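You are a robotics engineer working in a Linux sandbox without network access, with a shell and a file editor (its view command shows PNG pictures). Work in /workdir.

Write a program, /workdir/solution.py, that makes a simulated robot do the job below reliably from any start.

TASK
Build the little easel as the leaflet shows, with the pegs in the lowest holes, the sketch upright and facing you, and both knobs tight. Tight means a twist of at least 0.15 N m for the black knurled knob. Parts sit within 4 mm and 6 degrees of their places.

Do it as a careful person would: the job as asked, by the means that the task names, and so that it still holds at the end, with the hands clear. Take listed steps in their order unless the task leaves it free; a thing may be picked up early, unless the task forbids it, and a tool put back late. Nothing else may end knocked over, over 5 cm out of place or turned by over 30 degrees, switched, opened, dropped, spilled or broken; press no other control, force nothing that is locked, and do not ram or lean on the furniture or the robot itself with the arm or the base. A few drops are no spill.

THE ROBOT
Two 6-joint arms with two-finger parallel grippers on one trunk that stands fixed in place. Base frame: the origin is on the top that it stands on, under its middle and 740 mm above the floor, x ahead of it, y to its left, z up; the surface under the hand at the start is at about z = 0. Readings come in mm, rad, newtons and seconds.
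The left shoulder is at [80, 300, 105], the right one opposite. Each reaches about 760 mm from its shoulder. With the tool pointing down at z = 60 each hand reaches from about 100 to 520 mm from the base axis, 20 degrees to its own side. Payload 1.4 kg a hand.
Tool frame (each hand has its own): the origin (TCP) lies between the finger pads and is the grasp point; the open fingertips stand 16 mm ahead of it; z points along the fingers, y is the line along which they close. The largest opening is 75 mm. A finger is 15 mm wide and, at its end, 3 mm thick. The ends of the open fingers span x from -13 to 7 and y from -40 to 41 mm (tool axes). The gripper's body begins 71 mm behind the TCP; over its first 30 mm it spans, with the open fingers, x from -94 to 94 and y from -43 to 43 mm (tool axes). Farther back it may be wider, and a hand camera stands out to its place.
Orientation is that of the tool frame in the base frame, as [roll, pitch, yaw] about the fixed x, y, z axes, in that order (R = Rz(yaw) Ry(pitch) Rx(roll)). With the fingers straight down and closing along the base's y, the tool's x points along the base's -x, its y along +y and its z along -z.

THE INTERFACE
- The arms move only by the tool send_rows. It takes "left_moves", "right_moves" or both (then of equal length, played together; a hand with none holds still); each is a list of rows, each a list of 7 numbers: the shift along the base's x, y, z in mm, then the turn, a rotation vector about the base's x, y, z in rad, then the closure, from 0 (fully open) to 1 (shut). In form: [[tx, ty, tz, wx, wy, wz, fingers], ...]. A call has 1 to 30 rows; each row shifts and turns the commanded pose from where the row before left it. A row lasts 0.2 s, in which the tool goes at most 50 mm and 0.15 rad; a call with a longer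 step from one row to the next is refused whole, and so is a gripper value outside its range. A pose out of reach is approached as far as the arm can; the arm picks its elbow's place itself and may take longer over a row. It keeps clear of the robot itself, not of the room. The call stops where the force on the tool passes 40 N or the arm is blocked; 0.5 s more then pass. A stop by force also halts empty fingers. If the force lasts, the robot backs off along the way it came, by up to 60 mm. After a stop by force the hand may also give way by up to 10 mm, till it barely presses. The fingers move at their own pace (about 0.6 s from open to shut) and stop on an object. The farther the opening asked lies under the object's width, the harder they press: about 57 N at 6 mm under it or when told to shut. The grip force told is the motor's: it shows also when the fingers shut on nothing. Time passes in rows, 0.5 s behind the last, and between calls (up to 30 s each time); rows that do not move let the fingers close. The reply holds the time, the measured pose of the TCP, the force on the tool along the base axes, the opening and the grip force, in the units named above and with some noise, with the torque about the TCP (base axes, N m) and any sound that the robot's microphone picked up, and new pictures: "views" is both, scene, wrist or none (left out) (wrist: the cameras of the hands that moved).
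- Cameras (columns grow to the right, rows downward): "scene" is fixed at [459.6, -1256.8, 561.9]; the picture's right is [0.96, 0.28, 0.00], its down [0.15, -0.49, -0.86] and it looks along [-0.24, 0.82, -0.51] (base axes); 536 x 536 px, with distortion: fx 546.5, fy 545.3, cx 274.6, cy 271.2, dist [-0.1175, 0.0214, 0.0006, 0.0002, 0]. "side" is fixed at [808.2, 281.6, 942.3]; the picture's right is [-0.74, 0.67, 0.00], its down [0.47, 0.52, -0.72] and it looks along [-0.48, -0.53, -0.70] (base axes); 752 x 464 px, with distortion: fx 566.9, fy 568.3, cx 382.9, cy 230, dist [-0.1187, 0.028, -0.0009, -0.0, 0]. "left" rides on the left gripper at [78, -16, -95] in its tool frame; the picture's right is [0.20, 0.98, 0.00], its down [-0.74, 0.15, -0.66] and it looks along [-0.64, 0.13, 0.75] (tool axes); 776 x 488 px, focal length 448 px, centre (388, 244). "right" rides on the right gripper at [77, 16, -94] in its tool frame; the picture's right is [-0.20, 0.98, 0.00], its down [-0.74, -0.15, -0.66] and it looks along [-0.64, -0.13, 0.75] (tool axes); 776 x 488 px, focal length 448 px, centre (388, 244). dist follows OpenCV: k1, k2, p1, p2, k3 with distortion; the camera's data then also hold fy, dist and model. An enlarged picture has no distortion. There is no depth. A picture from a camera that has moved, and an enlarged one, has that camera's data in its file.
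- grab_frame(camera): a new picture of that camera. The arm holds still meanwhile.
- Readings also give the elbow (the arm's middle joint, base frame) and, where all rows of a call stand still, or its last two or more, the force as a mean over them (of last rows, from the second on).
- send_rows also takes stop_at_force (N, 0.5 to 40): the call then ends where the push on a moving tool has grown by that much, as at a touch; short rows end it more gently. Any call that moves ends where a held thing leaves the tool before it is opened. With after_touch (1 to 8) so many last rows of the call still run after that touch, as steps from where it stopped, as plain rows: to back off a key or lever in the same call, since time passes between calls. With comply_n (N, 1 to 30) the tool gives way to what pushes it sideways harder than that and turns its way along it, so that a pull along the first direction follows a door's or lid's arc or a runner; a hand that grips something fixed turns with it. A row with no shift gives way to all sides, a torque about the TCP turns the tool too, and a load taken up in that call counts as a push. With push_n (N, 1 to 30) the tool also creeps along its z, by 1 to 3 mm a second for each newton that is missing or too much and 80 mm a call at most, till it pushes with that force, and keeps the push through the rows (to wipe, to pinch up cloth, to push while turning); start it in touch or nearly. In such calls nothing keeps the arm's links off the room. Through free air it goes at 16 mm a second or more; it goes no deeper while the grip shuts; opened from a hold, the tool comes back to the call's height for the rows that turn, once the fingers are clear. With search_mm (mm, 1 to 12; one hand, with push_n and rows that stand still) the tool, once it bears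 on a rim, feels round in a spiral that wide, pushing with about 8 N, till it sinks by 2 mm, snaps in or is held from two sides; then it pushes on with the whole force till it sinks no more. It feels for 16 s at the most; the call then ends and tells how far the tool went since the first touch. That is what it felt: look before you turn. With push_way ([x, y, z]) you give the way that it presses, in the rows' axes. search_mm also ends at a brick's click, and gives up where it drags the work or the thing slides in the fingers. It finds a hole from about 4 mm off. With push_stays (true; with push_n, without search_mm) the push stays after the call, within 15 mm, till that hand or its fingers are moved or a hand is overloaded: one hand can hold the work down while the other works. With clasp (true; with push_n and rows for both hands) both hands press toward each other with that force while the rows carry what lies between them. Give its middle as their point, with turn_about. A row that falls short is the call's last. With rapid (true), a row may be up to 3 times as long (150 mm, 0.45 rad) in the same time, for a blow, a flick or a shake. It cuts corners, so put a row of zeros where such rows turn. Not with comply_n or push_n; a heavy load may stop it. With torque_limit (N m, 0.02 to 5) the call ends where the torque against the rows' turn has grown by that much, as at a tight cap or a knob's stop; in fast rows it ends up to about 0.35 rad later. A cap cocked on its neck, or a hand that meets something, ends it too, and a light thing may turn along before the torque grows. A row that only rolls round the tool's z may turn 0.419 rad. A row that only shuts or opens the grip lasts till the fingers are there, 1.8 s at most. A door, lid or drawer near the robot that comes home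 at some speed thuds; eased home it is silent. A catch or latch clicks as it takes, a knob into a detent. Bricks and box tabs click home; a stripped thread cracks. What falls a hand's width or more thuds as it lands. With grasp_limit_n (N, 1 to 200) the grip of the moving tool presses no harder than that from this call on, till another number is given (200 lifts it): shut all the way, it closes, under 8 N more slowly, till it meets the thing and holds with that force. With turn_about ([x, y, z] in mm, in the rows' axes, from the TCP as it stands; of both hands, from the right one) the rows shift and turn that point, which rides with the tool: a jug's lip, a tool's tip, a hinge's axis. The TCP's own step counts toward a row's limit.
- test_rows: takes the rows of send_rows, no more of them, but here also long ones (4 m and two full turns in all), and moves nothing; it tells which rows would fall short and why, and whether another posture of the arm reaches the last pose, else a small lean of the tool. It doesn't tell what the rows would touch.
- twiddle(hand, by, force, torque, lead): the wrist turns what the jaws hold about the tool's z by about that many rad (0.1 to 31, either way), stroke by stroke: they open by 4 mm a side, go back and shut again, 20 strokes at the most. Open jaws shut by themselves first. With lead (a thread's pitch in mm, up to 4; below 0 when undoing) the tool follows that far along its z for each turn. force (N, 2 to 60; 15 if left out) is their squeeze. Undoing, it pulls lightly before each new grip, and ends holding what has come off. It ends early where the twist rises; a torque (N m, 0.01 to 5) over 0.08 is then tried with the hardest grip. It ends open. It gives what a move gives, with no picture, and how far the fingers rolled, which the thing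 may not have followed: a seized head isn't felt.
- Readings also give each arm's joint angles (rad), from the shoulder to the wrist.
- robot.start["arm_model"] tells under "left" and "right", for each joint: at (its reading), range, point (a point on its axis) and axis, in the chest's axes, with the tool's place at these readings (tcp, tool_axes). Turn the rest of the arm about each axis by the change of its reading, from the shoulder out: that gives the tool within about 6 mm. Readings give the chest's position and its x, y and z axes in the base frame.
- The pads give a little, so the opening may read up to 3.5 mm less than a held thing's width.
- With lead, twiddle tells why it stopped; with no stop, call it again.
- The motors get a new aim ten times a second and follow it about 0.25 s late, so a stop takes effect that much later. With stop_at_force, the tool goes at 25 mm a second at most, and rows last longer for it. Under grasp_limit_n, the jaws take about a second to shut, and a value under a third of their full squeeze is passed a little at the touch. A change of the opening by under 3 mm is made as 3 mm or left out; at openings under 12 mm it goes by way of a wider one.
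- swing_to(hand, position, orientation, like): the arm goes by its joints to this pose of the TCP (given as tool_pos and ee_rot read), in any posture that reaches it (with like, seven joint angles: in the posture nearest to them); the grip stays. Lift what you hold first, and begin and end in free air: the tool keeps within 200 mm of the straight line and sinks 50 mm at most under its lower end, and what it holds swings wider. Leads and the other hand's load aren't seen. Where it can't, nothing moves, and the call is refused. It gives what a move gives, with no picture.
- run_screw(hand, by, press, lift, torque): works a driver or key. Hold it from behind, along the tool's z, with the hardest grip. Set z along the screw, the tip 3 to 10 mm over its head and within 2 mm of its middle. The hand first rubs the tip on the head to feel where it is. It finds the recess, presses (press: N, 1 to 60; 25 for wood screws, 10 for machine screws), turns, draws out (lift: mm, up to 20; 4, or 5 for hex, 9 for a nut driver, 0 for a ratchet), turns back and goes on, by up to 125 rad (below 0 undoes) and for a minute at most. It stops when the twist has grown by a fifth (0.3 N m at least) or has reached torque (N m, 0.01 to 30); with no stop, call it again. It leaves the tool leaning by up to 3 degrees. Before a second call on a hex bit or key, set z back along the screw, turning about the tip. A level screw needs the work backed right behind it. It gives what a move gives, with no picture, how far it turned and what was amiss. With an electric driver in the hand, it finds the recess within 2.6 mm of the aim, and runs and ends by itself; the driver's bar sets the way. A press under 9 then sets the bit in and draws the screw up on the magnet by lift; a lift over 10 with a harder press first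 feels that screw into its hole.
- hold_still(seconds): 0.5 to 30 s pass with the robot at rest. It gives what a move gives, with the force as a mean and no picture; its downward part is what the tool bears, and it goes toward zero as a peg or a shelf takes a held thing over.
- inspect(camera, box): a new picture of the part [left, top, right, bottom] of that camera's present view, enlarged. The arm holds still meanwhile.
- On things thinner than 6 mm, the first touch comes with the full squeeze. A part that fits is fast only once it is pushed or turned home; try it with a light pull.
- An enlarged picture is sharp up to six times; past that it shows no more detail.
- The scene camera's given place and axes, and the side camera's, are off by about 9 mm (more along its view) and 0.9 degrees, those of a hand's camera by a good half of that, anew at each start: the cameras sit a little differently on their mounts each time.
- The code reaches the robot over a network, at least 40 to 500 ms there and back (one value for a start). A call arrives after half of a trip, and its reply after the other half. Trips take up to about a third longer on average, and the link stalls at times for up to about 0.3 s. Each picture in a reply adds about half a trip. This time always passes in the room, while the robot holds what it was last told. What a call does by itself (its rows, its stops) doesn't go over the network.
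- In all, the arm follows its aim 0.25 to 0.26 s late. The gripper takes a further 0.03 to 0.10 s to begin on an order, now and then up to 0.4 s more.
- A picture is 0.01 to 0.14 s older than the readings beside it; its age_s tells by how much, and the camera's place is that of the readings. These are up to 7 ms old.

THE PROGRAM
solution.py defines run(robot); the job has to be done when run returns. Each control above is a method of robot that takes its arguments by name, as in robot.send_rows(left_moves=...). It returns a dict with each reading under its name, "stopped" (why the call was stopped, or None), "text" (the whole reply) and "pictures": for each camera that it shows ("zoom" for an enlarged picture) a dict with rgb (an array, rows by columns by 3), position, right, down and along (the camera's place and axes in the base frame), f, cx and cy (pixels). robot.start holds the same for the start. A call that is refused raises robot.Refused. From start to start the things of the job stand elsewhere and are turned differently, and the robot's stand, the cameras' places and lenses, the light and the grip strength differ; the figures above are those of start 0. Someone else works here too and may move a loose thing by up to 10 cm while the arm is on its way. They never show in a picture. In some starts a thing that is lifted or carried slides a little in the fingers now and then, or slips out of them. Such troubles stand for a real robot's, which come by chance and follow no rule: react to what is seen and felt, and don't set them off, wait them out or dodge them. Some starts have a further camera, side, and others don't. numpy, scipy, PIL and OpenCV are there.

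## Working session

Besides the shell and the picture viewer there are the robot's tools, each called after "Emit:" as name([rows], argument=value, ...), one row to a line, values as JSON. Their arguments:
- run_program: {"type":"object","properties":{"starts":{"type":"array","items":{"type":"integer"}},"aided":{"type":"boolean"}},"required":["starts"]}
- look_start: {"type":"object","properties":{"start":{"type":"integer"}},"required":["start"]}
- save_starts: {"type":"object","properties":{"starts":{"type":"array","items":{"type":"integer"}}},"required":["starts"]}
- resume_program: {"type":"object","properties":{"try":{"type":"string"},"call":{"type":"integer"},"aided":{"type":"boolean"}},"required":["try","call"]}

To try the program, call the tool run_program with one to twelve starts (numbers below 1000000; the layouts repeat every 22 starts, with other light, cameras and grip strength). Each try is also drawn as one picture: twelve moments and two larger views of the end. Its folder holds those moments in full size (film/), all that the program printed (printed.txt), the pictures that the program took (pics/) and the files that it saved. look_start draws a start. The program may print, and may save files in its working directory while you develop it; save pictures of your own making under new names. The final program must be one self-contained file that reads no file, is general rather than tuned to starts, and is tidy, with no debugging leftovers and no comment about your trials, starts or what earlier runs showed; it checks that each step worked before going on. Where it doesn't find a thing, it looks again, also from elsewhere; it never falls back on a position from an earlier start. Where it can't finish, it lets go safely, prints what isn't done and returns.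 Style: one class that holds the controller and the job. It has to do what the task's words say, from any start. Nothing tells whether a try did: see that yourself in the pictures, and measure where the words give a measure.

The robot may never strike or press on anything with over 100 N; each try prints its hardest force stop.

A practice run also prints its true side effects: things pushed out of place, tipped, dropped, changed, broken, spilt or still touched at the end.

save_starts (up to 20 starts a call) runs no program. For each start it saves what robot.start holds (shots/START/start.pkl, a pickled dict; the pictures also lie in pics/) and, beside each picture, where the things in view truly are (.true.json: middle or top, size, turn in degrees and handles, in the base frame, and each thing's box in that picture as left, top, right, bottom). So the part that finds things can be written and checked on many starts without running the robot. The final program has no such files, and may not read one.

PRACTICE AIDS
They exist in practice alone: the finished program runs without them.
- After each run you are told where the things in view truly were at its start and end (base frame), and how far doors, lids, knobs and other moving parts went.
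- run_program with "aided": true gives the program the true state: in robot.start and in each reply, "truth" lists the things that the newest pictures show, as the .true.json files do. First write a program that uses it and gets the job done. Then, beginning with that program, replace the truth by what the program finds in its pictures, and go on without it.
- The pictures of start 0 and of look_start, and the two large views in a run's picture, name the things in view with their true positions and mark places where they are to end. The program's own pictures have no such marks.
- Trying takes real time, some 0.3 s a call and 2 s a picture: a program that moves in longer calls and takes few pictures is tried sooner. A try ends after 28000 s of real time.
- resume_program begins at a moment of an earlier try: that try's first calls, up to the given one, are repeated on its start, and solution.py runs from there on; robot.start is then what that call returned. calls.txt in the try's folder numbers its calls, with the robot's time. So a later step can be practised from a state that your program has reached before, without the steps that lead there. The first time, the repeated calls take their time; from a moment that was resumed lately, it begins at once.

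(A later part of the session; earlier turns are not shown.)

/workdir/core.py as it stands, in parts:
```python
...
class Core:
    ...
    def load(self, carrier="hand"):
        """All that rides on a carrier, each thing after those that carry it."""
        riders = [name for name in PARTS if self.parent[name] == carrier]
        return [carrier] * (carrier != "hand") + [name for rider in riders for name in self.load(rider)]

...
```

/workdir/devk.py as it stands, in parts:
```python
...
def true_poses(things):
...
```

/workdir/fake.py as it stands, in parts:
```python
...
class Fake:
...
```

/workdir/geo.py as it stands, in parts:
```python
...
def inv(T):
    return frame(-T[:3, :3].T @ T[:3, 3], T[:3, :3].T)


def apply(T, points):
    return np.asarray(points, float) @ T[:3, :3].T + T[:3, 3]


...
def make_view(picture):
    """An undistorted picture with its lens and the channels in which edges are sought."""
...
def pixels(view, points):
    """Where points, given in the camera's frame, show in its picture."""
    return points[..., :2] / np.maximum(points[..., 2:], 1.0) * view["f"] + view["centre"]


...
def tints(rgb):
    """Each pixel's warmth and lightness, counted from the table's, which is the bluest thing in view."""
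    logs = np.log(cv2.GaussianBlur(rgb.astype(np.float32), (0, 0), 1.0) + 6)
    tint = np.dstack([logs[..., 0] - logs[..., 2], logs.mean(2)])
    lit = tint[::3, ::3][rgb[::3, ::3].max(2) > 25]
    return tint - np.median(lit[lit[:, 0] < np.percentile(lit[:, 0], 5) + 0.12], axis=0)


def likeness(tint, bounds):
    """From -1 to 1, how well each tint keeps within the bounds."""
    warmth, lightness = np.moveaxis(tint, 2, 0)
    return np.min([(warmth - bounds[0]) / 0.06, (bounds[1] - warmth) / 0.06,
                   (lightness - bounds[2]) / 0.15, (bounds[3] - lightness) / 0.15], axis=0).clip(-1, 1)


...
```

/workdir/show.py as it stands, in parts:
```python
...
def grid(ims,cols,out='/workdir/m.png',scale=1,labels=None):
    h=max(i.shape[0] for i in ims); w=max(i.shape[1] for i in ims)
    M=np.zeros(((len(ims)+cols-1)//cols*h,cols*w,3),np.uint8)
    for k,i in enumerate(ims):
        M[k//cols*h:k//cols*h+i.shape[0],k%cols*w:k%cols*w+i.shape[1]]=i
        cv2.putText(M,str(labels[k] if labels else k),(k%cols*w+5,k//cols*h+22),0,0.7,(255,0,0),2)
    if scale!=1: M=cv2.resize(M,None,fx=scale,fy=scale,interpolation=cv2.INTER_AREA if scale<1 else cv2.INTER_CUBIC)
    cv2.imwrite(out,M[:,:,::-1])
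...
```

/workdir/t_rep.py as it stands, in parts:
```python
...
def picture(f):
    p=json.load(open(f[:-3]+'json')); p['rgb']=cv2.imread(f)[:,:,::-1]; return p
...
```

```bash
cd /workdir && sed -n 400,761p job.py
```

```text
    def release(self, name):
        """Lets go of a part in its seat and sees whether it stays there."""
        left = max(self.off_seat(name)[2], 0)
        T = inv(self.pose(HOSTS[name])) @ self.seat(name) @ shift(z=left / 2)
        if kind(name) != "peg":
            self.relax()
        self.grip(WIDTHS[kind(name)] + 10)
        self.believe(name, HOSTS[name], T, spread([1, 1, 2 + left / 2], 1.5))
        self.jolt()
        self.go(self.pose("hand") @ shift(z=-40))
        if max(self.regard(name), default=0) < 0.75:
            self.confirm(name)

    def mount_part(self, name):
        self.fetch(name)
        if name in KNOBS:
            span, start = self.sweep(name, inv(self.local[name]))
            self.attach(name, "hand", turn(Z, -start))
        if not self.engaged(name):
            self.insert(name)
        self.push_home(name)
        if not self.engaged(name):
            raise Setback(f"the {name} has come out again")
        if name in KNOBS:
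            self.swing(name, inv(self.local[name]), 0, -span, 8)
        self.release(name)

    def mend(self, name):
        """Has a second look at a part that seems not to sit right, and helps it home."""
        self.confirm(name)
        if self.sits(name):
            return
        self.mends[name] += 1
        self.log("MEND", name, self.off_seat(name))
        if kind(name) == "peg":
            self.nudge(name, 55 * Z, -Z, self.off_seat(name)[2] + 1)
        elif name == "clamp" and self.mends[name] != 3:
            beside = apply(self.relation("clamp", "sketch")[0], 100 * Z)[0] - 19
            way = -X * np.sign(beside) * (-1 if self.mends[name] == 2 and abs(beside) < 1.5 else 1)
            self.nudge("sketch", 70 * Z - 3 * way, way, 3.5 + 0.7 * abs(beside))
            self.loosen(name)
        else:
            return self.mount_part(name)
        self.regard(name)

    def poke(self, name, point, way, cone=55.0, end=None):
        """The tool's pose on a part for pushing a point of it along a way, and on to a pose, with the shut fingers."""
        T = self.pose(name)
        R = Rotation.random(12000, random_state=self.random).as_matrix()
        R = R[R[:, :, 2] @ way > np.cos(np.radians(cone))]
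        tips = R @ corners(-7, 4.5, -3.3, 3.3, 16, 16).T
        ahead = way @ tips
        weight = np.exp(ahead - ahead.max(1, keepdims=True))
        touch = (tips * weight[:, None]).sum(2) / weight.sum(1, keepdims=True)
        G = np.tile(np.eye(4), (len(R), 1, 1))
        G[:, :3] = np.concatenate([R, (point - touch - np.outer(ahead.max(1) - touch @ way, way))[:, :, None]], axis=2)
        poses = np.stack([T @ frame(6 * way) @ G, T @ frame(-10 * way) @ G @ shift(z=-25)], axis=1)
        cost = 2 * (1 - R[:, :, 2] @ way) + 0.15 * np.abs(joints(T @ G) - self.angles()).sum(1)
        if end is not None:
            poses = np.stack([poses[:, 1], T @ G], axis=1)
            cost = self.strain((end @ G)[:, None], cost=cost)
        best = np.argsort(self.strain(poses, cost=cost))[:150]
        cost = self.strain(poses[best], self.obstacles([name]), 0, cost[best])
        if end is not None:
            cost = self.strain((end @ G[best])[:, None], self.obstacles([name], self.carrying(end)), 0, cost)
        if not np.isfinite(cost.min()):
            raise Setback(f"the fingertips cannot get at the {name}")
        return G[best[cost.argmin()]]

    def approach(self, name, G, way):
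        """Brings the shut fingertips to just short of their place on a part."""
        self.withdraw()
        self.spread_to(0)
        self.travel(self.pose(name) @ frame(-10 * way) @ G @ shift(z=-25))
        self.look(self.company(name))
        self.go(self.pose(name) @ frame(-6 * way) @ G, 10)
        self.settle(self.pose(name) @ frame(-6 * way) @ G, 2, 1, 16 * Z)

    def nudge(self, name, point, way, depth):
        """Pushes a point of a part that far along a way, both given in the part's axes."""
        G = self.poke(name, point, way)
        self.approach(name, G, way)
        T = self.pose(name)
        self.follow([T @ G, pressing(T @ frame(depth * way) @ G, apply(T, point), T[:3, :3] @ way, 2)], 2.5)
        self.follow([T @ frame(-10 * way) @ G @ shift(z=-25)], 10)
        self.jolt()
        self.loosen(name)

    # ------------------------------------------------------------ the knobs
    # The wrist cannot point straight down this high, so it swings round the knob's axis instead of rolling.

    def sweep(self, name, G):
        """The widest swing round a knob that the tool can make in a grasp: how wide, and where it starts."""
        angles = np.arange(0, 360, 4)
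        q = joints(np.array([[self.seat(name) @ turn(Z, angle) @ shift(z=up) @ G for up in (-THREAD, 5)] for angle in angles]))
        free = (self.clearance(q[:, 0], self.obstacles([name]), 42, far=8.0) > 3.5) & (self.slack(q).min(1) > 5)
        length, last = max((np.argmin(np.r_[np.roll(free[::-1], -i), False]), -i) for i in range(len(free)))
        if length < 6:
            raise Setback(f"the wrist cannot turn the {name}")
        return 4 * (length - 1), angles[last - 1]

    def swing(self, name, G, start, end, pace, **options):
        """Swings the tool round a knob's axis, from one angle to another, once the fingers are where they are to be."""
        T = self.seat(name) @ shift(z=self.off_seat(name)[2])
        angles = np.linspace(start, end, int(abs(end - start) / pace) + 2)
        return self.send([self.aim] + [self.as_read(T @ turn(Z, angle) @ G) for angle in angles[1:]], 21, 1, **options)

    def stroke(self, name, G, start, end, pace):
        """Grips a knob and turns it; tells whether it resisted."""
        before = self.pose("rail")
        self.spread_to(0)
        stopped = self.swing(name, G, start, end, pace, torque_limit=0.22)["stopped"]
        if not -4.5 < self.width - WIDTHS["knob"] < 2:
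            raise Setback(f"the fingers missed the {name}")
        self.local[name] = self.local[name] @ shift(z=(end - start) / 360 * (self.off_seat(name)[2] > -THREAD))
        self.loosen(name, 0.2)
        self.log("stroke", name, start, end, stopped, round(self.off_seat(name)[2] + THREAD, 2))
        if stopped or pace < 8:
            A = adjoint(self.relation("plinth", name)[0])[:, 5] * 0.12
            self.cover[self.slot["plinth"], self.slot["plinth"]] += np.outer(A, A)
            self.jolt()
            self.look(self.company(name))
        return bool(stopped) or wrap(heading(before) - heading(self.pose("rail"))) > 6

    def tighten(self, name):
        """Turns a knob in strokes till it lies on the rail and has resisted twice running."""
        self.current, resisted = name, 0
        for number in range(48):
            if number == 0 or resisted:
                (span, start), G = max(((self.sweep(name, G), G) for G in TWISTS), key=lambda item: item[0][0] - 15 * item[1][2, 2])
            if number % 4 == 0 or resisted:
                self.reach(name, inv(self.pose(name)) @ self.seat(name) @ shift(z=self.off_seat(name)[2]) @ turn(Z, start) @ G, 30)
            near = self.off_seat(name)[2] + THREAD < 1.3
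            for first, last in pairwise(np.linspace(start, start - span, 4 if near else 2)):
                stopped = self.stroke(name, G, first, last, 4 if near else 8)
                if stopped:
                    break
            resisted = resisted + 1 if stopped and first == start else int(stopped)
            self.spread_to(42)
            if stopped:
                self.send([self.aim, self.reading @ shift(z=-35)], 15)
            else:
                self.swing(name, G, start - span, start, 8)
            if resisted > (1 if near else 3):
                return self.tight.add(name)
        raise Setback(f"the {name} does not get tight")

    # ------------------------------------------------------------ turning the easel

    def carrying(self, T):
        """Where the easel's parts are if its plinth has this pose."""
        return {name: T @ self.relation("plinth", name)[0] for name in self.load("plinth")}

    def work_pose(self, names, front):
        """Where the plinth is to stand for these parts, with its front at about this angle to the arm."""
        now = self.pose("plinth")
        goals = []
        for reach in range(280, 391, 15):
            for pan in range(-32, 60, 4):
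                x, y = (flat(*STAND[:2], pan) @ shift(reach))[:2, 3]
                goals += [(abs(reach - 340) / 50 + abs(more) / 8 + np.hypot(x - now[0, 3], y - now[1, 3]) / 100,
                           x, y, pan + front + more) for more in (-6, 0, 6)]
        goals = np.array(goals)
        poses = np.array([flat(*goal[1:]) for goal in goals])
        cost = goals[:, 0] + 50 / self.floor_room("plinth", poses).clip(0.1)
        best = np.inf, None
        for i in np.argsort(cost)[:40]:
            if cost[i] < best[0] - 2.2 * len(names):
                grasps = [(name, *self.options(name)) for name in names]
                strain = sum(self.seat_strain(name, G, c, poses[i]).min() for name, c, G in grasps)
                best = min(best, (cost[i] + strain, goals[i, 1:]), key=lambda item: item[0])
        if best[1] is None:
            raise Setback("there is no room to turn the easel")
        return best[1]

    def way_to(self, goal):
        """Poses that take the plinth to a place and heading, clear of other things."""
        now = self.pose("plinth")
        start = np.array([*now[:2, 3], goal[2] + wrap(heading(now) - goal[2] - 60) + 60])
        share, ways = np.linspace(0, 1, 21)[:, None], []
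        for attempt in range(40):
            aside = self.random.normal(size=3) * [35, 35, 20] * (attempt > 0)
            way = np.array([flat(*pose) for pose in start + share * (goal - start) + 2 * share * (1 - share) * aside])
            least = (self.floor_room("plinth", way) + 30 * (1 - share[:, 0]) ** 8).min()
            ways.append((0.3 * max(18 - least, 0) + np.abs(aside).sum() / 150, way))
        return min(ways, key=lambda item: item[0])[1]

    def slide(self, goal):
        """Slides the easel, in as many holds as it takes, to a place and heading."""
        for _ in range(5):
            mm, degrees = gap(self.pose("plinth"), flat(*goal))
            if mm < 18 and degrees < 5:
                return
            way = self.way_to(goal)
            names = [name for name in ORDER[1:3] if self.mounted(name)] or ["plinth"]
            best = np.inf, None
            for name in names:
                width, spare, grasps = HANDLES[kind(name)]
                cost, G = map(np.array, zip(*grasps))
                on_plinth = self.relation("plinth", name)[0] @ G
                for index in range(0, len(way), 4):
                    placed = self.carrying(way[index])
                    tool = way[index] @ on_plinth
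                    here = self.strain(np.stack([tool, tool @ shift(z=-40)], axis=1), self.obstacles([name], placed), width + spare)
                    worst = here if index == 0 else np.maximum(worst, here)
                    total = cost + worst + len(way) - index
                    if index:
                        best = min(best, (total.min(), (name, G[total.argmin()], index)), key=lambda item: item[0])
            if best[1] is None:
                raise Setback("the easel cannot be held to turn it")
            name, G, index = best[1]
            self.log("slide", name, index, goal, G[:3, 3])
            self.reach(name, G, width, spare)
            self.shut(name, width)
            self.attach("plinth", "hand")
            self.follow([self.holding("plinth", T) for T in way[1:index + 1]], 10)
            lag = inv(self.pose("plinth")) @ way[index]
            self.follow([self.holding("plinth", way[index] @ between(np.eye(4), lag, 0.8))], 8)
            T = self.pose("plinth")
            self.relax()
            self.grip(width + spare)
            self.believe("plinth", None, flat(*T[:2, 3], heading(T)), spread([5, 5, 0.3], [0.1, 0.1, 3]))
            self.go(self.pose("hand") @ shift(z=-45))
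            self.look(["plinth"] + self.company("plinth")[:-1])
        raise Setback("the easel does not come round")

    def askew(self, T):
        """By how many degrees, clockwise, a plinth at this pose has to turn to face the robot."""
        return wrap(heading(T) - np.degrees(np.arctan2(-T[1, 3], -T[0, 3])) - 140) + 140

    def face_robot(self):
        """Swivels the easel by pushes on its plinth's corners till it faces the robot."""
        for _ in range(10):
            T = self.pose("plinth")
            if self.askew(T) < 10:
                return
            options = []
            for (point, way, pivot), angle in product(SHOVES, range(10, 61, 10)):
                poses = np.array([T @ about(pivot, turn(Z, -part)) for part in np.linspace(0, angle, angle // 5 + 1)])
                room = self.floor_room("plinth", poses)
                cost = (abs(self.askew(poses[-1])) + 3 * np.clip(35 - room[2:], 0, None).max()
                        + abs(np.linalg.norm(poses[-1, :3, 3] - STAND) - 340) / 4)
                if room.min() > min(room[0] - 4, 12):
                    options.append((cost, np.array(point), way, poses))
            for _, point, way, poses in sorted(options, key=lambda option: option[0]):
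                try:
                    G = self.poke("plinth", point, way, 70, poses[-1])
                    break
                except Setback:
                    continue
            else:
                break
            self.log("shove", point, len(poses), self.askew(T))
            self.approach("plinth", G, way)
            poses = self.pose("plinth") @ inv(T) @ poses
            self.follow([pose @ frame(3 * way) @ G for pose in poses] + [poses[-1] @ frame(-12 * way) @ G @ shift(z=-40)], 11)
            self.believe("plinth", None, poses[-1], spread([8, 8, 0.3], [0.1, 0.1, 4]))
            self.look(self.load("plinth"), "scene", self.outline("plinth"))
            self.look(self.load("plinth"))
            self.check(["plinth"])
        raise Setback("the easel does not come round to face the robot")

    # ------------------------------------------------------------ the whole job

    def make_room(self, name):
        """Slides the easel to where the arm can fit this part and those that follow."""
        names, front = next(stage for stage in STAGES if name in stage[0])
        T, (cost, G) = self.pose("plinth"), self.options(name)
        angle = wrap(heading(T) - np.degrees(np.arctan2(*(T[:3, 3] - STAND)[1::-1])) - front)
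        if name == names[0] and front and abs(angle) > 12 or not np.isfinite(self.seat_strain(name, G, cost, T).min()):
            self.review()
            self.slide(self.work_pose(names[names.index(name):], front))

    def secure(self, name):
        """Mounts a part unless it is on, and sees to it that it sits."""
        self.current = name
        if not self.mounted(name):
            if not self.load():
                self.make_room(name)
            self.mount_part(name)
            self.retrying = False
        for _ in range(4):
            if not self.sits(name) and self.mends[name] < 4:
                self.mend(name)

    def work(self):
        """Goes through all that is not done yet."""
        for name in ORDER:
            self.secure(name)
        self.face_robot()
        for name in KNOBS:
            if name not in self.tight:
                self.tighten(name)
        self.face_robot()
        self.jolt()
        for side in (1, -1):
            self.behold(np.r_[self.outline("plinth"), self.outline("rail")], self.pose("plinth")[:3, :3] @ [1, side, 1], self.load("plinth"))
        for name in ORDER:
            self.secure(name)

    def recover(self):
        """Gets the hand clear after a setback and finds out how things stand."""
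        self.retrying = True
        self.send([], 1)
        for name in self.load()[:1]:
            if name == "plinth":
                T = self.pose(name)
                self.grip(self.width + 8)
                self.lay(name, flat(*T[:2, 3], heading(T)), 8, 5)
            elif self.width < WIDTHS[kind(name)] - 4.5:
                self.lost[name] = self.outline(name).mean(0)
                self.believe(name, HOSTS[name], inv(self.pose(HOSTS[name])) @ self.seat(name), spread([2, 2, 5], 2))
            elif self.engaged(name):
                return self.release(name)
            else:
                self.loosen(name)
                self.go(shift(z=20) @ self.pose("hand") @ shift(z=-10))
        if not self.load():
            self.grip(min(self.width + 8, 75))
            self.withdraw()
            self.spread_to(0)
        self.locate()
        self.jolt()
        self.confirm("plinth")
        if self.current and not self.load():
            self.confirm(self.current)

    def undone(self):
        return ([f"the {name} is not in its place" for name in ORDER if not (self.mounted(name) and self.sits(name))]
                + [f"the {name} is not tight" for name in KNOBS if name not in self.tight]
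                + ["the sketch does not face the robot"] * bool(abs(self.askew(self.pose("plinth"))) > 40))

    def retreat(self):
        """Puts back what the hand holds, and takes the hand away from the work."""
        for name in self.load()[:1]:
            self.put_down(name, self.origin)
        self.withdraw()
        self.travel(overlooking(*SURVEY[0]), 35)

    def run(self):
        self.see_fingers(make_view(self.robot.start["pictures"]["right"]) | {"camera": "right"})
        self.spread_to(0)
        for attempt in range(16):
            try:
                if attempt:
                    self.recover()
                else:
                    self.locate()
                    self.calibrate()
                self.work()
                break
            except (Setback, self.robot.Refused) as setback:
                print(f"setback: {setback}")
            except Failure as failure:
                print(failure)
                break
        try:
            self.retreat()
        except (Setback, self.robot.Refused) as setback:
            print(f"setback: {setback}")
        print("; ".join(self.undone()) or "the easel is built")
```

```bash
cd /workdir && cat devk.py fake.py fk2.py drv_chain.py drv_survey.py t_rep.py t_stat.py ov.py show.py ed.py
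```

```text
import sys,os,pickle,signal,time,copy
from core import *
from show import draw
np.set_printoptions(precision=2,suppress=True,linewidth=200)
def watchdog(sec):
    def h(*a): print('WATCHDOG'); raise SystemExit('watchdog')
    signal.signal(signal.SIGALRM,h); signal.alarm(sec)
class Proxy:
    """Counts and logs calls, keeps the newest truth."""
    def __init__(s,robot,n=0):
        s._r=robot; s.start=robot.start; s.Refused=robot.Refused; s.n=n; s.truth={}; s.t0=time.time(); s.time=robot.start.get('time_s',0)
        s.f=open('log.txt','w'); s.raw=open('raw.pkl','wb'); s.spent={}; s.take(robot.start)
    def take(s,r):
        if r.get('truth'): s.last_truth=r['truth']
    def log(s,*a): print(*a,file=s.f,flush=True)
    def __getattr__(s,name):
        fn=getattr(s._r,name)
        def call(**kw):
            t0=time.time(); r=fn(**kw); s.n+=1; s.take(r); s.time=r.get('time_s',s.time); s.last=r; s.spent[name]=s.spent.get(name,0)+time.time()-t0
            pickle.dump((s.n,name,kw,{k:v for k,v in r.items() if k not in('pictures','truth','text')}),s.raw); s.raw.flush()
            if name=='send_rows':
                for h in ['right']:
                    if h+'_moves' in kw:
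                        m=np.array(kw[h+'_moves']); o={k:(np.round(v,2).tolist() if not isinstance(v,(str,bool)) else v) for k,v in kw.items() if 'moves' not in k}
                        s.log(f'#{s.n} t{s.time:.0f} {h[0]} {len(m)}r',m[:,:3].sum(0).round(1),np.degrees(m[:,3:6].sum(0)).round(1),'c%.2f'%m[-1,6],o or '','->',np.array(r[h+'_tool_pos']),'F',np.array(r[h+'_force']),'T',np.array(r[h+'_ft_torque']),'w',r[h+'_gripper_width'],'g',r[h+'_grasp_force'],r['stopped'] or '')
                extra=[l for l in r['text'].split('\n') if not l.startswith(('left_','right_','time_s','chest','left joints','right joints')) and l.strip()]
                if extra: s.log('   TEXT',' | '.join(extra)[:400])
            else: s.log(f'#{s.n}',name,kw)
            return r
        return call
TRUE={'easel plinth':'plinth','easel upright':'upright','easel brace':'brace','ledge peg':'peg','dust trough':'trough','easel ledge':'ledge','cornfield sketch':'sketch','dark clamp bar':'clamp','easel top rail':'rail','black knurled knob':'knob'}
def centre(k):
    w=WIRES[k]; c=(w.min(0)+w.max(0))/2
    if k=='plinth': c[2]=14
    return c
def true_poses(things):
    out={};cnt={}
    for t in things:
        k=TRUE.get(t['name'])
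        if k in(None,'brace','peg'): continue
        c=t['centre']; T=flat(c[0],c[1],t['yaw']-90)
        if k=='upright': T=T@LYING
        else: T=T@shift(-centre(k)[0])
        if k=='sketch': k='holder'
        if k in('upright','knob'): cnt[k]=cnt.get(k,0)+1; k=f'{k} {cnt[k]}'
        out[k]=T
    return out
class DevMix:
    def trace(s,view,name,found):
        T=s.relation(view['camera'],name)[0]; k=kind(name)
        d=untwist(inv(T@frame(centre(k)))@found['pose']@frame(centre(k)))
        s.robot.log(f"   see {view['camera']} {name}: share {found['share']:.2f} n {found['pieces']} odds {found.get('odds',0):.1f} d",d[:3].round(1),np.degrees(d[3:]).round(1))
        os.makedirs('obs',exist_ok=True)
        if 'im' not in view: view['im']=view['rgb'].copy(); view['id']=f"{s.robot.n:04d}_{view['camera']}"; cv2.imwrite(f"obs/{view['id']}.png",view['rgb'][:,:,::-1])
        H=s.relation(view['camera'],name)[1]
        with open('obs/obs.pkl','ab') as f: pickle.dump(dict(id=view['id'],f=view['f'],centre=view['centre'],pose=view['pose'],name=name,guess=T,cover=H@s.cover@H.T,found=found,parent=s.parent[name],screens=[p.astype('f4') for p in s.screens(view['camera'],[name])]),f)
        draw(view,[(SHAPES[k],found['pose'],s.screens(view['camera'],[name]))],view['im'],(255,0,0) if found['share']>.55 else (255,255,0))
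        os.makedirs('ov',exist_ok=True); cv2.imwrite(f"ov/{s.robot.n:04d}_{view['camera']}.jpg",view['im'][:,:,::-1])
    def log(s,*a): s.robot.log(*a)
    def say(s,*a): print(*a); s.robot.log('==',*a)
    def from_truth(s):
        for k,T in true_poses(s.robot.last_truth).items(): s.believe(k,None,T,spread([3,3,.3],[.1,.1,2])); s.lost.pop(k)
    def check(s,names=None):
        """true places in the true plinth's frame, and the estimates' errors there"""
        out=[]; P=s.pose('plinth'); pl=[t for t in s.robot.last_truth if t['name']=='easel plinth']
        Q=true_poses(pl)['plinth'] if pl else P
        for n in names or s.known():
            k=kind(n); c=apply(s.pose(n),centre(k)); ts=[t for t in s.robot.last_truth if TRUE.get(t['name'])==k]
            if ts:
                t=min(ts,key=lambda t:np.linalg.norm(c-t['centre'])); loc=apply(inv(Q),t['centre'])
                out.append(f"{n} err{(c-t['centre']).round(1)}" if n=='plinth' else f"{n} TRUE{loc.round(1)} err{(apply(inv(P),c)-loc).round(1)} yaw{wrap(t['yaw']-90-heading(Q)):.0f} tilt{t['tilt']}")
        s.say('; '.join(out))
    def save(s,tag):
        d={k:v for k,v in s.__dict__.items() if k!='robot'}
        pickle.dump((s.robot.n,d),open(f'ck_{tag}.pkl','wb')); s.say(f'CK {tag} call {s.robot.n} t {s.robot.time:.0f} real {time.time()-s.robot.t0:.0f} '+' '.join(f'{k[:4]} {v:.0f}' for k,v in s.robot.spent.items()))
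    @classmethod
    def restore(cls,robot,path):
        n,d=pickle.load(open(path,'rb')); s=cls.__new__(cls); s.__dict__.update(d); s.robot=Proxy(robot,n); s.note(robot.start); return s

def observations(run):
    out=[];views={}
    with open(f'{run}/obs/obs.pkl','rb') as f:
        while f.peek(1): out.append(pickle.load(f)|{'run':run})
    return out
def view_of(o):
    C=o['pose']; return make_view(dict(rgb=cv2.imread(f"{o['run']}/obs/{o['id']}.png")[:,:,::-1],f=o['f'],cx=o['centre'][0]+.5,cy=o['centre'][1]+.5,position=C[:3,3],right=C[:3,0],down=C[:3,1],along=C[:3,2]))
"""Kinematics-only stand-in for the robot, to test planning code offline."""
from devk import *
class Fake:
    class Refused(Exception): pass
    def __init__(s,k):
        import json
        s.start=pickle.load(open(f'/workdir/shots/{k}/start.pkl','rb')); th={}
        for c in('scene','side','right','left'):
            f=f'/workdir/shots/{k}/pics/000_{c}.true.json'
            if os.path.exists(f):
                for t in json.load(open(f))['things']: th[t['name'],tuple(t['centre'])]=t
        s.start['truth']=list(th.values()); s.r={k:v for k,v in s.start.items() if k not in('pictures','truth')}; s.r['text']=''
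        s.T={h:frame(s.r[h+'_tool_pos'],Rotation.from_euler('xyz',s.r[h+'_ee_rot']).as_matrix()) for h in ['right']}; s.rows=0; s.pics=0
    def send_rows(s,**kw):
        for h in ['right']:
            rows=kw.get(h+'_moves',[]); assert len(rows)<=30
            for r in rows:
                assert np.linalg.norm(r[:3])<=50 and np.linalg.norm(r[3:6])<=.15,r
                s.T[h]=frame(s.T[h][:3,3]+r[:3],rot(r[3:6])@s.T[h][:3,:3]); s.r[h+'_gripper_width']=75*(1-r[6]); s.rows+=1
            s.r[h+'_tool_pos']=s.T[h][:3,3].round(1).tolist(); s.r[h+'_ee_rot']=Rotation.from_matrix(s.T[h][:3,:3]).as_euler('xyz').tolist()
        return dict(s.r)
    def grab_frame(s,camera,name=None):
        p=dict(s.start['pictures'][camera]); s.pics+=1
        if camera=='right':
            C=s.T[camera]@MOUNT; p.update(position=C[:3,3],right=C[:3,0],down=C[:3,1],along=C[:3,2],rgb=np.full_like(p['rgb'],100))
        return {'pictures':{name or camera:p},'stopped':None,'text':''}
    def inspect(s,camera,box): return s.grab_frame(camera,'zoom')
if __name__=='__main__':
    import solution
    os.makedirs('/tmp/fk',exist_ok=True); os.chdir('/tmp/fk')
    for k in sys.argv[1:]:
        f=Fake(int(k)); t=time.time(); solution.run(f); print('start',k,'rows',f.rows,'pics',f.pics,'cpu %.0f'%(time.time()-t))
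"""Offline run with perfect seeing and gripping."""
from fake import *
import job,solution,traceback
job.Job.study=lambda s,view,names:{n:True for n in names}
def shut(s,name,w): s.grip(w)
job.Job.shut=shut
DevMix.check=lambda s,n=None:None
DevMix.save=lambda s,t:None
os.makedirs('/tmp/fk',exist_ok=True); os.chdir('/tmp/fk')
for k in sys.argv[1:]:
    f=Fake(int(k)); t=time.time()
    try: solution.run(f); r='ok'
    except Setback as e: r=str(e)+' '+str([x.name for x in traceback.extract_tb(e.__traceback__)][2:])
    print('start',k,'rows',f.rows,'pics',f.pics,'cpu %.0f'%(time.time()-t),r,flush=True)
import sys; sys.path.insert(0,'/workdir')
from devk import *
from job import *
class B(DevMix,Job): pass
RESUME='/workdir/runs/018_start0/ck_brace2.pkl'
def run(robot):
    watchdog(2400)
    if RESUME and robot.start.get('time_s',0)>1: b=B.restore(robot,RESUME)
    else:
        b=B(Proxy(robot)); b.from_truth()
        b.see_fingers(make_view(robot.start['pictures']['right'])|{'camera':'right'})
        for c in b.fixed: b.look(PARTS,c,np.r_[b.outline('plinth'),b.outline('holder')])
        for n,az in(('plinth',0),('plinth',120),('holder',-60),('clamp',90)):
            b.travel(b.viewpoint(b.outline(n),280,apply(turn(Z,az),[.6,0,1]),skip=[n]),35)
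            b.look([n]+[m for m in PARTS if m!=n])
        b.save('cal')
    for n in ORDER[:-2]:
        if b.mounted(n): continue
        b.log('STEP',n); b.step(n); b.log(n,b.off_seat(n)); b.check([n]); b.save(n.replace(' ',''))
import sys; sys.path.insert(0,'/workdir')
from devk import *
from job import *
class B(DevMix,Job): pass
def run(robot):
    watchdog(900)
    b=B(Proxy(robot))
    b.see_fingers(make_view(robot.start['pictures']['right'])|{'camera':'right'}); b.spread_to(0)
    b.survey(0); b.say('LOST',list(b.lost))
    b.lost.pop('leaflet',None)
    b.locate(); b.save('survey'); b.calibrate(); b.save('cal'); b.say(b.fixed)
from fake import *
from job import *
import glob,json
class B(DevMix,Job):
    def trace(s,view,name,found):
        if V and found['pieces']: print('   see',name,round(found['share'],2),found['pieces'],round(found['odds'],1))
def picture(f):
    p=json.load(open(f[:-3]+'json')); p['rgb']=cv2.imread(f)[:,:,::-1]; return p
def report(b,f,when):
    TP=true_poses(f.start['truth']); out=[]; H=TP['holder']@inv(b.pose('holder')) if 'holder' not in b.lost else np.eye(4)
    for n in PARTS:
        if n in STOWED: continue
        if n in b.lost: out.append(n+' MISSING'); continue
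        if n=='leaflet': out.append(f'leaf@{when[n]} {b.pose(n)[:2,3].round()} {heading(b.pose(n)):.0f}'); continue
        T=b.pose(n); c=[P for m,P in TP.items() if kind(m)==kind(n)]; P=min(c,key=lambda P:gap(P,T)[0])
        a=min(gap(P@A,T)[1] for A in alike(n)); out.append(f'{n[:2]}@{when[n]} {gap(P,T)[0]:.0f}/{a:.0f}')
    return out
os.makedirs('/tmp/fk',exist_ok=True); os.chdir('/tmp/fk')
V=len(sys.argv)==3
if __name__=='__main__':
  for k in sys.argv[2:]:
    f=Fake(int(k)); b=B(Proxy(f)); t0=time.time(); when={}
    if V: b.log=lambda *a: None if a[0].strip()=='glance' and a[4]<.45 else print(*a)
    b.see_fingers(make_view(f.start['pictures']['right'])|{'camera':'right'}); b.width=0
    for i,fn in enumerate(sorted(glob.glob(f'/workdir/runs/{sys.argv[1]}_start{k}/pics/*_right.png'))):
        if '/000_' in fn: continue
        if V: print('VIEW',i,fn[-13:])
        v=make_view(picture(fn))|{'camera':'right'}; before=b.reading; b.reading=v['pose']@inv(b.mount); b.shake(before)
        b.seek(v)
        for n in b.known(): when.setdefault(n,i)
        if not b.lost or i>=int(os.environ.get('N',9)): break
    print(k,'%.0fs'%(time.time()-t0),*report(b,f,when),flush=True)
import sys; args=sys.argv[1:]; sys.argv=sys.argv[:1]
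from t_rep import *
LEAF={4:(295,-582,45),3:(-91,-600,-3),8:(4,-654,-7),9:(-35,-664,-18),11:(-66,-631,4)}
rows=[]
for k in args:
    f=Fake(int(k)); TP=true_poses(f.start['truth'])
    for i,fn in enumerate([x for x in sorted(glob.glob(f'/workdir/runs/024_start{k}/pics/*_right.png')) if '/000_' not in x][:14]):
        v=make_view(picture(fn))|{'camera':'right'}
        for n in ['plinth','ledge','clamp','rail','upright 1','trough','knob 1','holder','leaflet']:
            b=B(Proxy(f)); b.log=lambda *a:None; b.width=0; b.reading=v['pose']@inv(b.mount); b.believe('holder',None,TP['holder'],spread(30,3))
            if n!='holder': del b.lost['holder']
            names=b.load(n)
            for T,flip,score,shown in list(b.glance(v,n,LYING if kind(n)=='upright' else np.eye(4))):
                c=b.cover.copy(),dict(b.local)
                b.lay(n,T,80,30); fo=b.match(v,names,SHAPES[kind(n)]['body'],np.linalg.inv(room_doubt(n,T,[5,5,30],[20,20,3]))); sh=[0,0]; pc=0
                if fo['share']>.6:
                    b.accept(v,n,fo)
                    for j in (0,1):
                        b.attach(n,None,flip); m=b.match(v,names); sh[j]=m['share']; pc=max(pc,m['pieces'])
                    if sh[0]>sh[1]: b.attach(n,None,flip)
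                T=b.pose(n); P=[P for m,P in TP.items() if kind(m)==kind(n)] or [flat(*LEAF.get(int(k),(9999,0,0)))]
                mid=lambda T:apply(T,centre(kind(n)))
                ok=any(np.linalg.norm(mid(p)-mid(T))<60 and min(gap(p@A,T)[1] for A in alike(n))<12 for p in P)
                rows.append((kind(n),ok,k,i,round(score,2),round(shown,2),round(fo['share'],2),round(max(sh),2),round(min(sh),2),pc,mid(T)[:2].round().tolist())); b.cover,b.local=c
pickle.dump(rows,open(f'/tmp/stat{args[0]}.pkl','wb'))
import sys,glob,cv2
from show import grid
run=sys.argv[1]; a,b=int(sys.argv[2]),int(sys.argv[3]); cols=int(sys.argv[4]) if len(sys.argv)>4 else 3
fs=[f for f in sorted(glob.glob(f'/workdir/runs/{run}/ov/*.jpg')) if a<=int(f.split('/')[-1][:4])<=b]
if len(sys.argv)>5: fs=[f for f in fs if any(k in f.split('/')[-1] for k in sys.argv[5].split(','))]
grid([cv2.imread(f)[:,:,::-1] for f in fs],cols,scale=min(1,1560/776/cols),labels=[f.split('/')[-1][:-4] for f in fs]); print(len(fs))
import pickle,sys,cv2,numpy as np
def load(run): return pickle.load(open(f'/workdir/runs/{run}/rec.pkl','rb'))
def grid(ims,cols,out='/workdir/m.png',scale=1,labels=None):
    h=max(i.shape[0] for i in ims); w=max(i.shape[1] for i in ims)
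    M=np.zeros(((len(ims)+cols-1)//cols*h,cols*w,3),np.uint8)
    for k,i in enumerate(ims):
        M[k//cols*h:k//cols*h+i.shape[0],k%cols*w:k%cols*w+i.shape[1]]=i
        cv2.putText(M,str(labels[k] if labels else k),(k%cols*w+5,k//cols*h+22),0,0.7,(255,0,0),2)
    if scale!=1: M=cv2.resize(M,None,fx=scale,fy=scale,interpolation=cv2.INTER_AREA if scale<1 else cv2.INTER_CUBIC)
    cv2.imwrite(out,M[:,:,::-1])
from geo import *
def draw(view,items,im=None,col=(255,0,0),k=1):
    if im is None: im=cv2.resize(view['rgb'],None,fx=k,fy=k,interpolation=cv2.INTER_CUBIC)
    for it in items:
        model,T=it[:2]; others=it[2] if len(it)>2 else ()
        m,h,_=visible_pieces(view,model,T,others)
        for a,b in zip(pixels(view,apply(T,m-h*.5)),pixels(view,apply(T,m+h*.5))):
            cv2.line(im,tuple((((a+.5)*k-.5)*16).round().astype(int)),tuple((((b+.5)*k-.5)*16).round().astype(int)),col,1,cv2.LINE_AA,4)
    return im
def rectify(view,T,x0,x1,y0,y1,z,k=5):
    xs=np.arange(x0,x1,1/k);ys=np.arange(y0,y1,1/k)
    G=np.stack(np.broadcast_arrays(xs[:,None],ys[None,:],z),-1)
    uv=pixels(view,apply(T,G)).astype(np.float32)
    return cv2.remap(view['rgb'],uv,None,cv2.INTER_CUBIC)
def sub(f,a,b):
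    s=open(f).read(); assert s.count(a)==1,(f,s.count(a),a); open(f,'w').write(s.replace(a,b))
def swap(f,start,end,new):
    """replace from the line starting with `start` up to (not including) the one starting with `end`"""
    s=open(f).read(); assert s.count(start)==1,(f,start,s.count(start)); i=s.index(start); j=s.index(end,i+len(start)) if end else len(s)
    open(f,'w').write(s[:i]+new+s[j:])
```

```bash
cd /workdir && ls /tmp/stat*.pkl && python3 -c "
import pickle,glob
rows=[r for f in glob.glob('/tmp/stat*.pkl') for r in pickle.load(open(f,'rb'))]
for k in ['trough','clamp','rail','upright']:
    print(k)
    for r in rows:
        if r[0]==k and r[1] and r[5]>.9 and r[7]<.85: print('  ',r[2:])
"
```

```text
/tmp/stat4.pkl
/tmp/stat9.pkl
trough
   ('9', 7, np.float64(0.71), np.float64(1.0), 0.59, 0, 0, 0, [392.0, -376.0])
   ('9', 12, np.float64(0.66), np.float64(1.0), 0.67, 0.69, 0.69, 54, [382.0, -378.0])
   ('9', 12, np.float64(0.66), np.float64(1.0), 0.63, 0.67, 0.65, 52, [407.0, -312.0])
   ('11', 2, np.float64(0.69), np.float64(1.0), 0.66, 0.64, 0.64, 47, [427.0, -364.0])
   ('11', 6, np.float64(0.76), np.float64(1.0), 0.54, 0, 0, 0, [432.0, -356.0])
   ('11', 10, np.float64(0.99), np.float64(1.0), 0.75, 0.75, 0.75, 48, [426.0, -331.0])
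   ('11', 10, np.float64(0.68), np.float64(1.0), 0.51, 0, 0, 0, [428.0, -360.0])
   ('11', 10, np.float64(0.64), np.float64(1.0), 0.51, 0, 0, 0, [408.0, -288.0])
   ('14', 12, np.float64(0.71), np.float64(1.0), 0.46, 0, 0, 0, [408.0, -256.0])
   ('15', 10, np.float64(0.71), np.float64(1.0), 0.49, 0, 0, 0, [452.0, -216.0])
   ('4', 0, np.float64(0.75), np.float64(1.0), 0.58, 0, 0, 0, [476.0, 56.0])
   ('4', 0, np.float64(0.68), np.float64(1.0), 0.63, 0.63, 0.63, 43, [409.0, 86.0])
   ('4', 1, np.float64(0.77), np.float64(1.0), 0.62, 0.62, 0.62, 45, [473.0, 53.0])
   ('4', 1, np.float64(0.67), np.float64(1.0), 0.64, 0.64, 0.64, 44, [408.0, 88.0])
   ('4', 5, np.float64(0.75), np.float64(1.0), 0.62, 0.63, 0.63, 46, [468.0, 51.0])
   ('4', 5, np.float64(0.68), np.float64(1.0), 0.62, 0.62, 0.62, 45, [405.0, 92.0])
   ('4', 10, np.float64(0.73), np.float64(0.96), 0.51, 0, 0, 0, [496.0, 72.0])
   ('4', 13, np.float64(0.77), np.float64(1.0), 0.62, 0.67, 0.64, 42, [461.0, 50.0])
   ('4', 13, np.float64(0.66), np.float64(1.0), 0.59, 0, 0, 0, [408.0, 96.0])
   ('3', 2, np.float64(0.65), np.float64(1.0), 0.51, 0, 0, 0, [364.0, -352.0])
   ('3', 7, np.float64(0.64), np.float64(1.0), 0.58, 0, 0, 0, [368.0, -352.0])
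   ('3', 11, np.float64(0.67), np.float64(1.0), 0.62, 0.6, 0.6, 55, [376.0, -344.0])
   ('8', 2, np.float64(0.75), np.float64(1.0), 0.67, 0.63, 0.63, 52, [395.0, -286.0])
   ('8', 7, np.float64(0.8), np.float64(1.0), 0.75, 0.75, 0.75, 52, [393.0, -279.0])
   ('8', 11, np.float64(0.63), np.float64(1.0), 0.71, 0.69, 0.69, 52, [385.0, -238.0])
clamp
   ('9', 3, np.float64(0.88), np.float64(1.0), 0.71, 0.72, 0.63, 64, [272.0, -685.0])
   ('11', 3, np.float64(0.89), np.float64(1.0), 0.74, 0.77, 0.66, 62, [274.0, -690.0])
   ('11', 3, np.float64(0.67), np.float64(1.0), 0.5, 0, 0, 0, [268.0, -704.0])
   ('11', 7, np.float64(0.89), np.float64(1.0), 0.74, 0.77, 0.65, 62, [274.0, -690.0])
   ('11', 7, np.float64(0.67), np.float64(1.0), 0.44, 0, 0, 0, [268.0, -704.0])
   ('11', 11, np.float64(0.63), np.float64(1.0), 0.62, 0.5, 0.5, 56, [279.0, -645.0])
   ('14', 13, np.float64(0.63), np.float64(1.0), 0.62, 0.53, 0.51, 70, [321.0, -641.0])
   ('15', 7, np.float64(0.63), np.float64(1.0), 0.72, 0.58, 0.58, 60, [338.0, -629.0])
   ('3', 3, np.float64(0.63), np.float64(1.0), 0.66, 0.56, 0.56, 55, [262.0, -674.0])
   ('3', 8, np.float64(0.67), np.float64(1.0), 0.67, 0.56, 0.56, 55, [262.0, -673.0])
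   ('3', 12, np.float64(0.72), np.float64(1.0), 0.64, 0.47, 0.47, 59, [267.0, -669.0])
   ('8', 8, np.float64(0.63), np.float64(1.0), 0.66, 0.57, 0.57, 60, [291.0, -711.0])
rail
   ('9', 13, np.float64(0.9), np.float64(1.0), 0.95, 0.83, 0.83, 46, [361.0, -660.0])
   ('11', 11, np.float64(0.88), np.float64(1.0), 0.64, 0.8, 0.8, 59, [358.0, -679.0])
   ('4', 11, np.float64(0.87), np.float64(0.95), 0.97, 0.81, 0.81, 47, [721.0, -271.0])
   ('3', 3, np.float64(0.66), np.float64(1.0), 0.65, 0.6, 0.6, 62, [355.0, -623.0])
   ('3', 3, np.float64(0.64), np.float64(1.0), 0.57, 0, 0, 0, [360.0, -688.0])
   ('3', 8, np.float64(0.65), np.float64(1.0), 0.6, 0.58, 0.58, 64, [355.0, -622.0])
upright
   ('9', 2, np.float64(0.96), np.float64(0.92), 0.96, 0.67, 0.6, 80, [321.0, -450.0])
   ('9', 3, np.float64(0.67), np.float64(0.98), 0.71, 0.69, 0.61, 74, [214.0, -495.0])
   ('9', 7, np.float64(0.67), np.float64(1.0), 0.78, 0.67, 0.48, 76, [351.0, -455.0])
   ('11', 3, np.float64(0.81), np.float64(1.0), 0.74, 0.6, 0.58, 78, [183.0, -509.0])
   ('14', 13, np.float64(0.76), np.float64(1.0), 0.66, 0.77, 0.57, 92, [312.0, -385.0])
   ('4', 2, np.float64(0.8), np.float64(1.0), 0.79, 0.71, 0.7, 104, [398.0, -235.0])
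   ('4', 6, np.float64(0.81), np.float64(1.0), 0.76, 0.63, 0.54, 82, [555.0, -167.0])
   ('3', 12, np.float64(0.88), np.float64(1.0), 0.95, 0.76, 0.6, 75, [320.0, -495.0])
   ('5', 2, np.float64(0.95), np.float64(0.97), 0.94, 0.59, 0.59, 80, [328.0, -443.0])
   ('5', 8, np.float64(0.75), np.float64(0.98), 0.58, 0, 0, 0, [276.0, -464.0])
   ('5', 13, np.float64(0.9), np.float64(0.95), 0.75, 0.84, 0.56, 91, [306.0, -404.0])
```

```bash
cd /workdir && cat > t_tr.py <<'E'
import sys; sys.argv=sys.argv[:1]
from t_rep import *
from show import grid
ims=[]
for k,i in((4,0),(9,12),(11,2),(8,7),(3,7),(14,12)):
    fn=[x for x in sorted(glob.glob(f'/workdir/runs/024_start{k}/pics/*_right.png')) if '/000_' not in x][i]
    f=Fake(k); TP=true_poses(f.start['truth']); v=make_view(picture(fn))
    c=pixels(v,apply(inv(v['pose']),TP['trough'][:3,3])).astype(int); t=tints(v['rgb'])
    P=np.pad(v['rgb'],((130,130),(130,130),(0,0))); L=np.pad(likeness(t,TINTS['trough']),130); L2=np.pad(likeness(t,TINTS['table']),130); W=np.pad(t[...,0],130)
    sl=slice(c[1],c[1]+260),slice(c[0],c[0]+260)
    ims+=[P[sl],np.dstack([(L[sl]+1)*127,0*L[sl],(L2[sl]+1)*127]).astype('u1'),np.dstack([(W[sl]*400+60).clip(0,255)]*3).astype('u1')]
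grid(ims,6)
E
python3 t_tr.py
```

```text
(no output)
```

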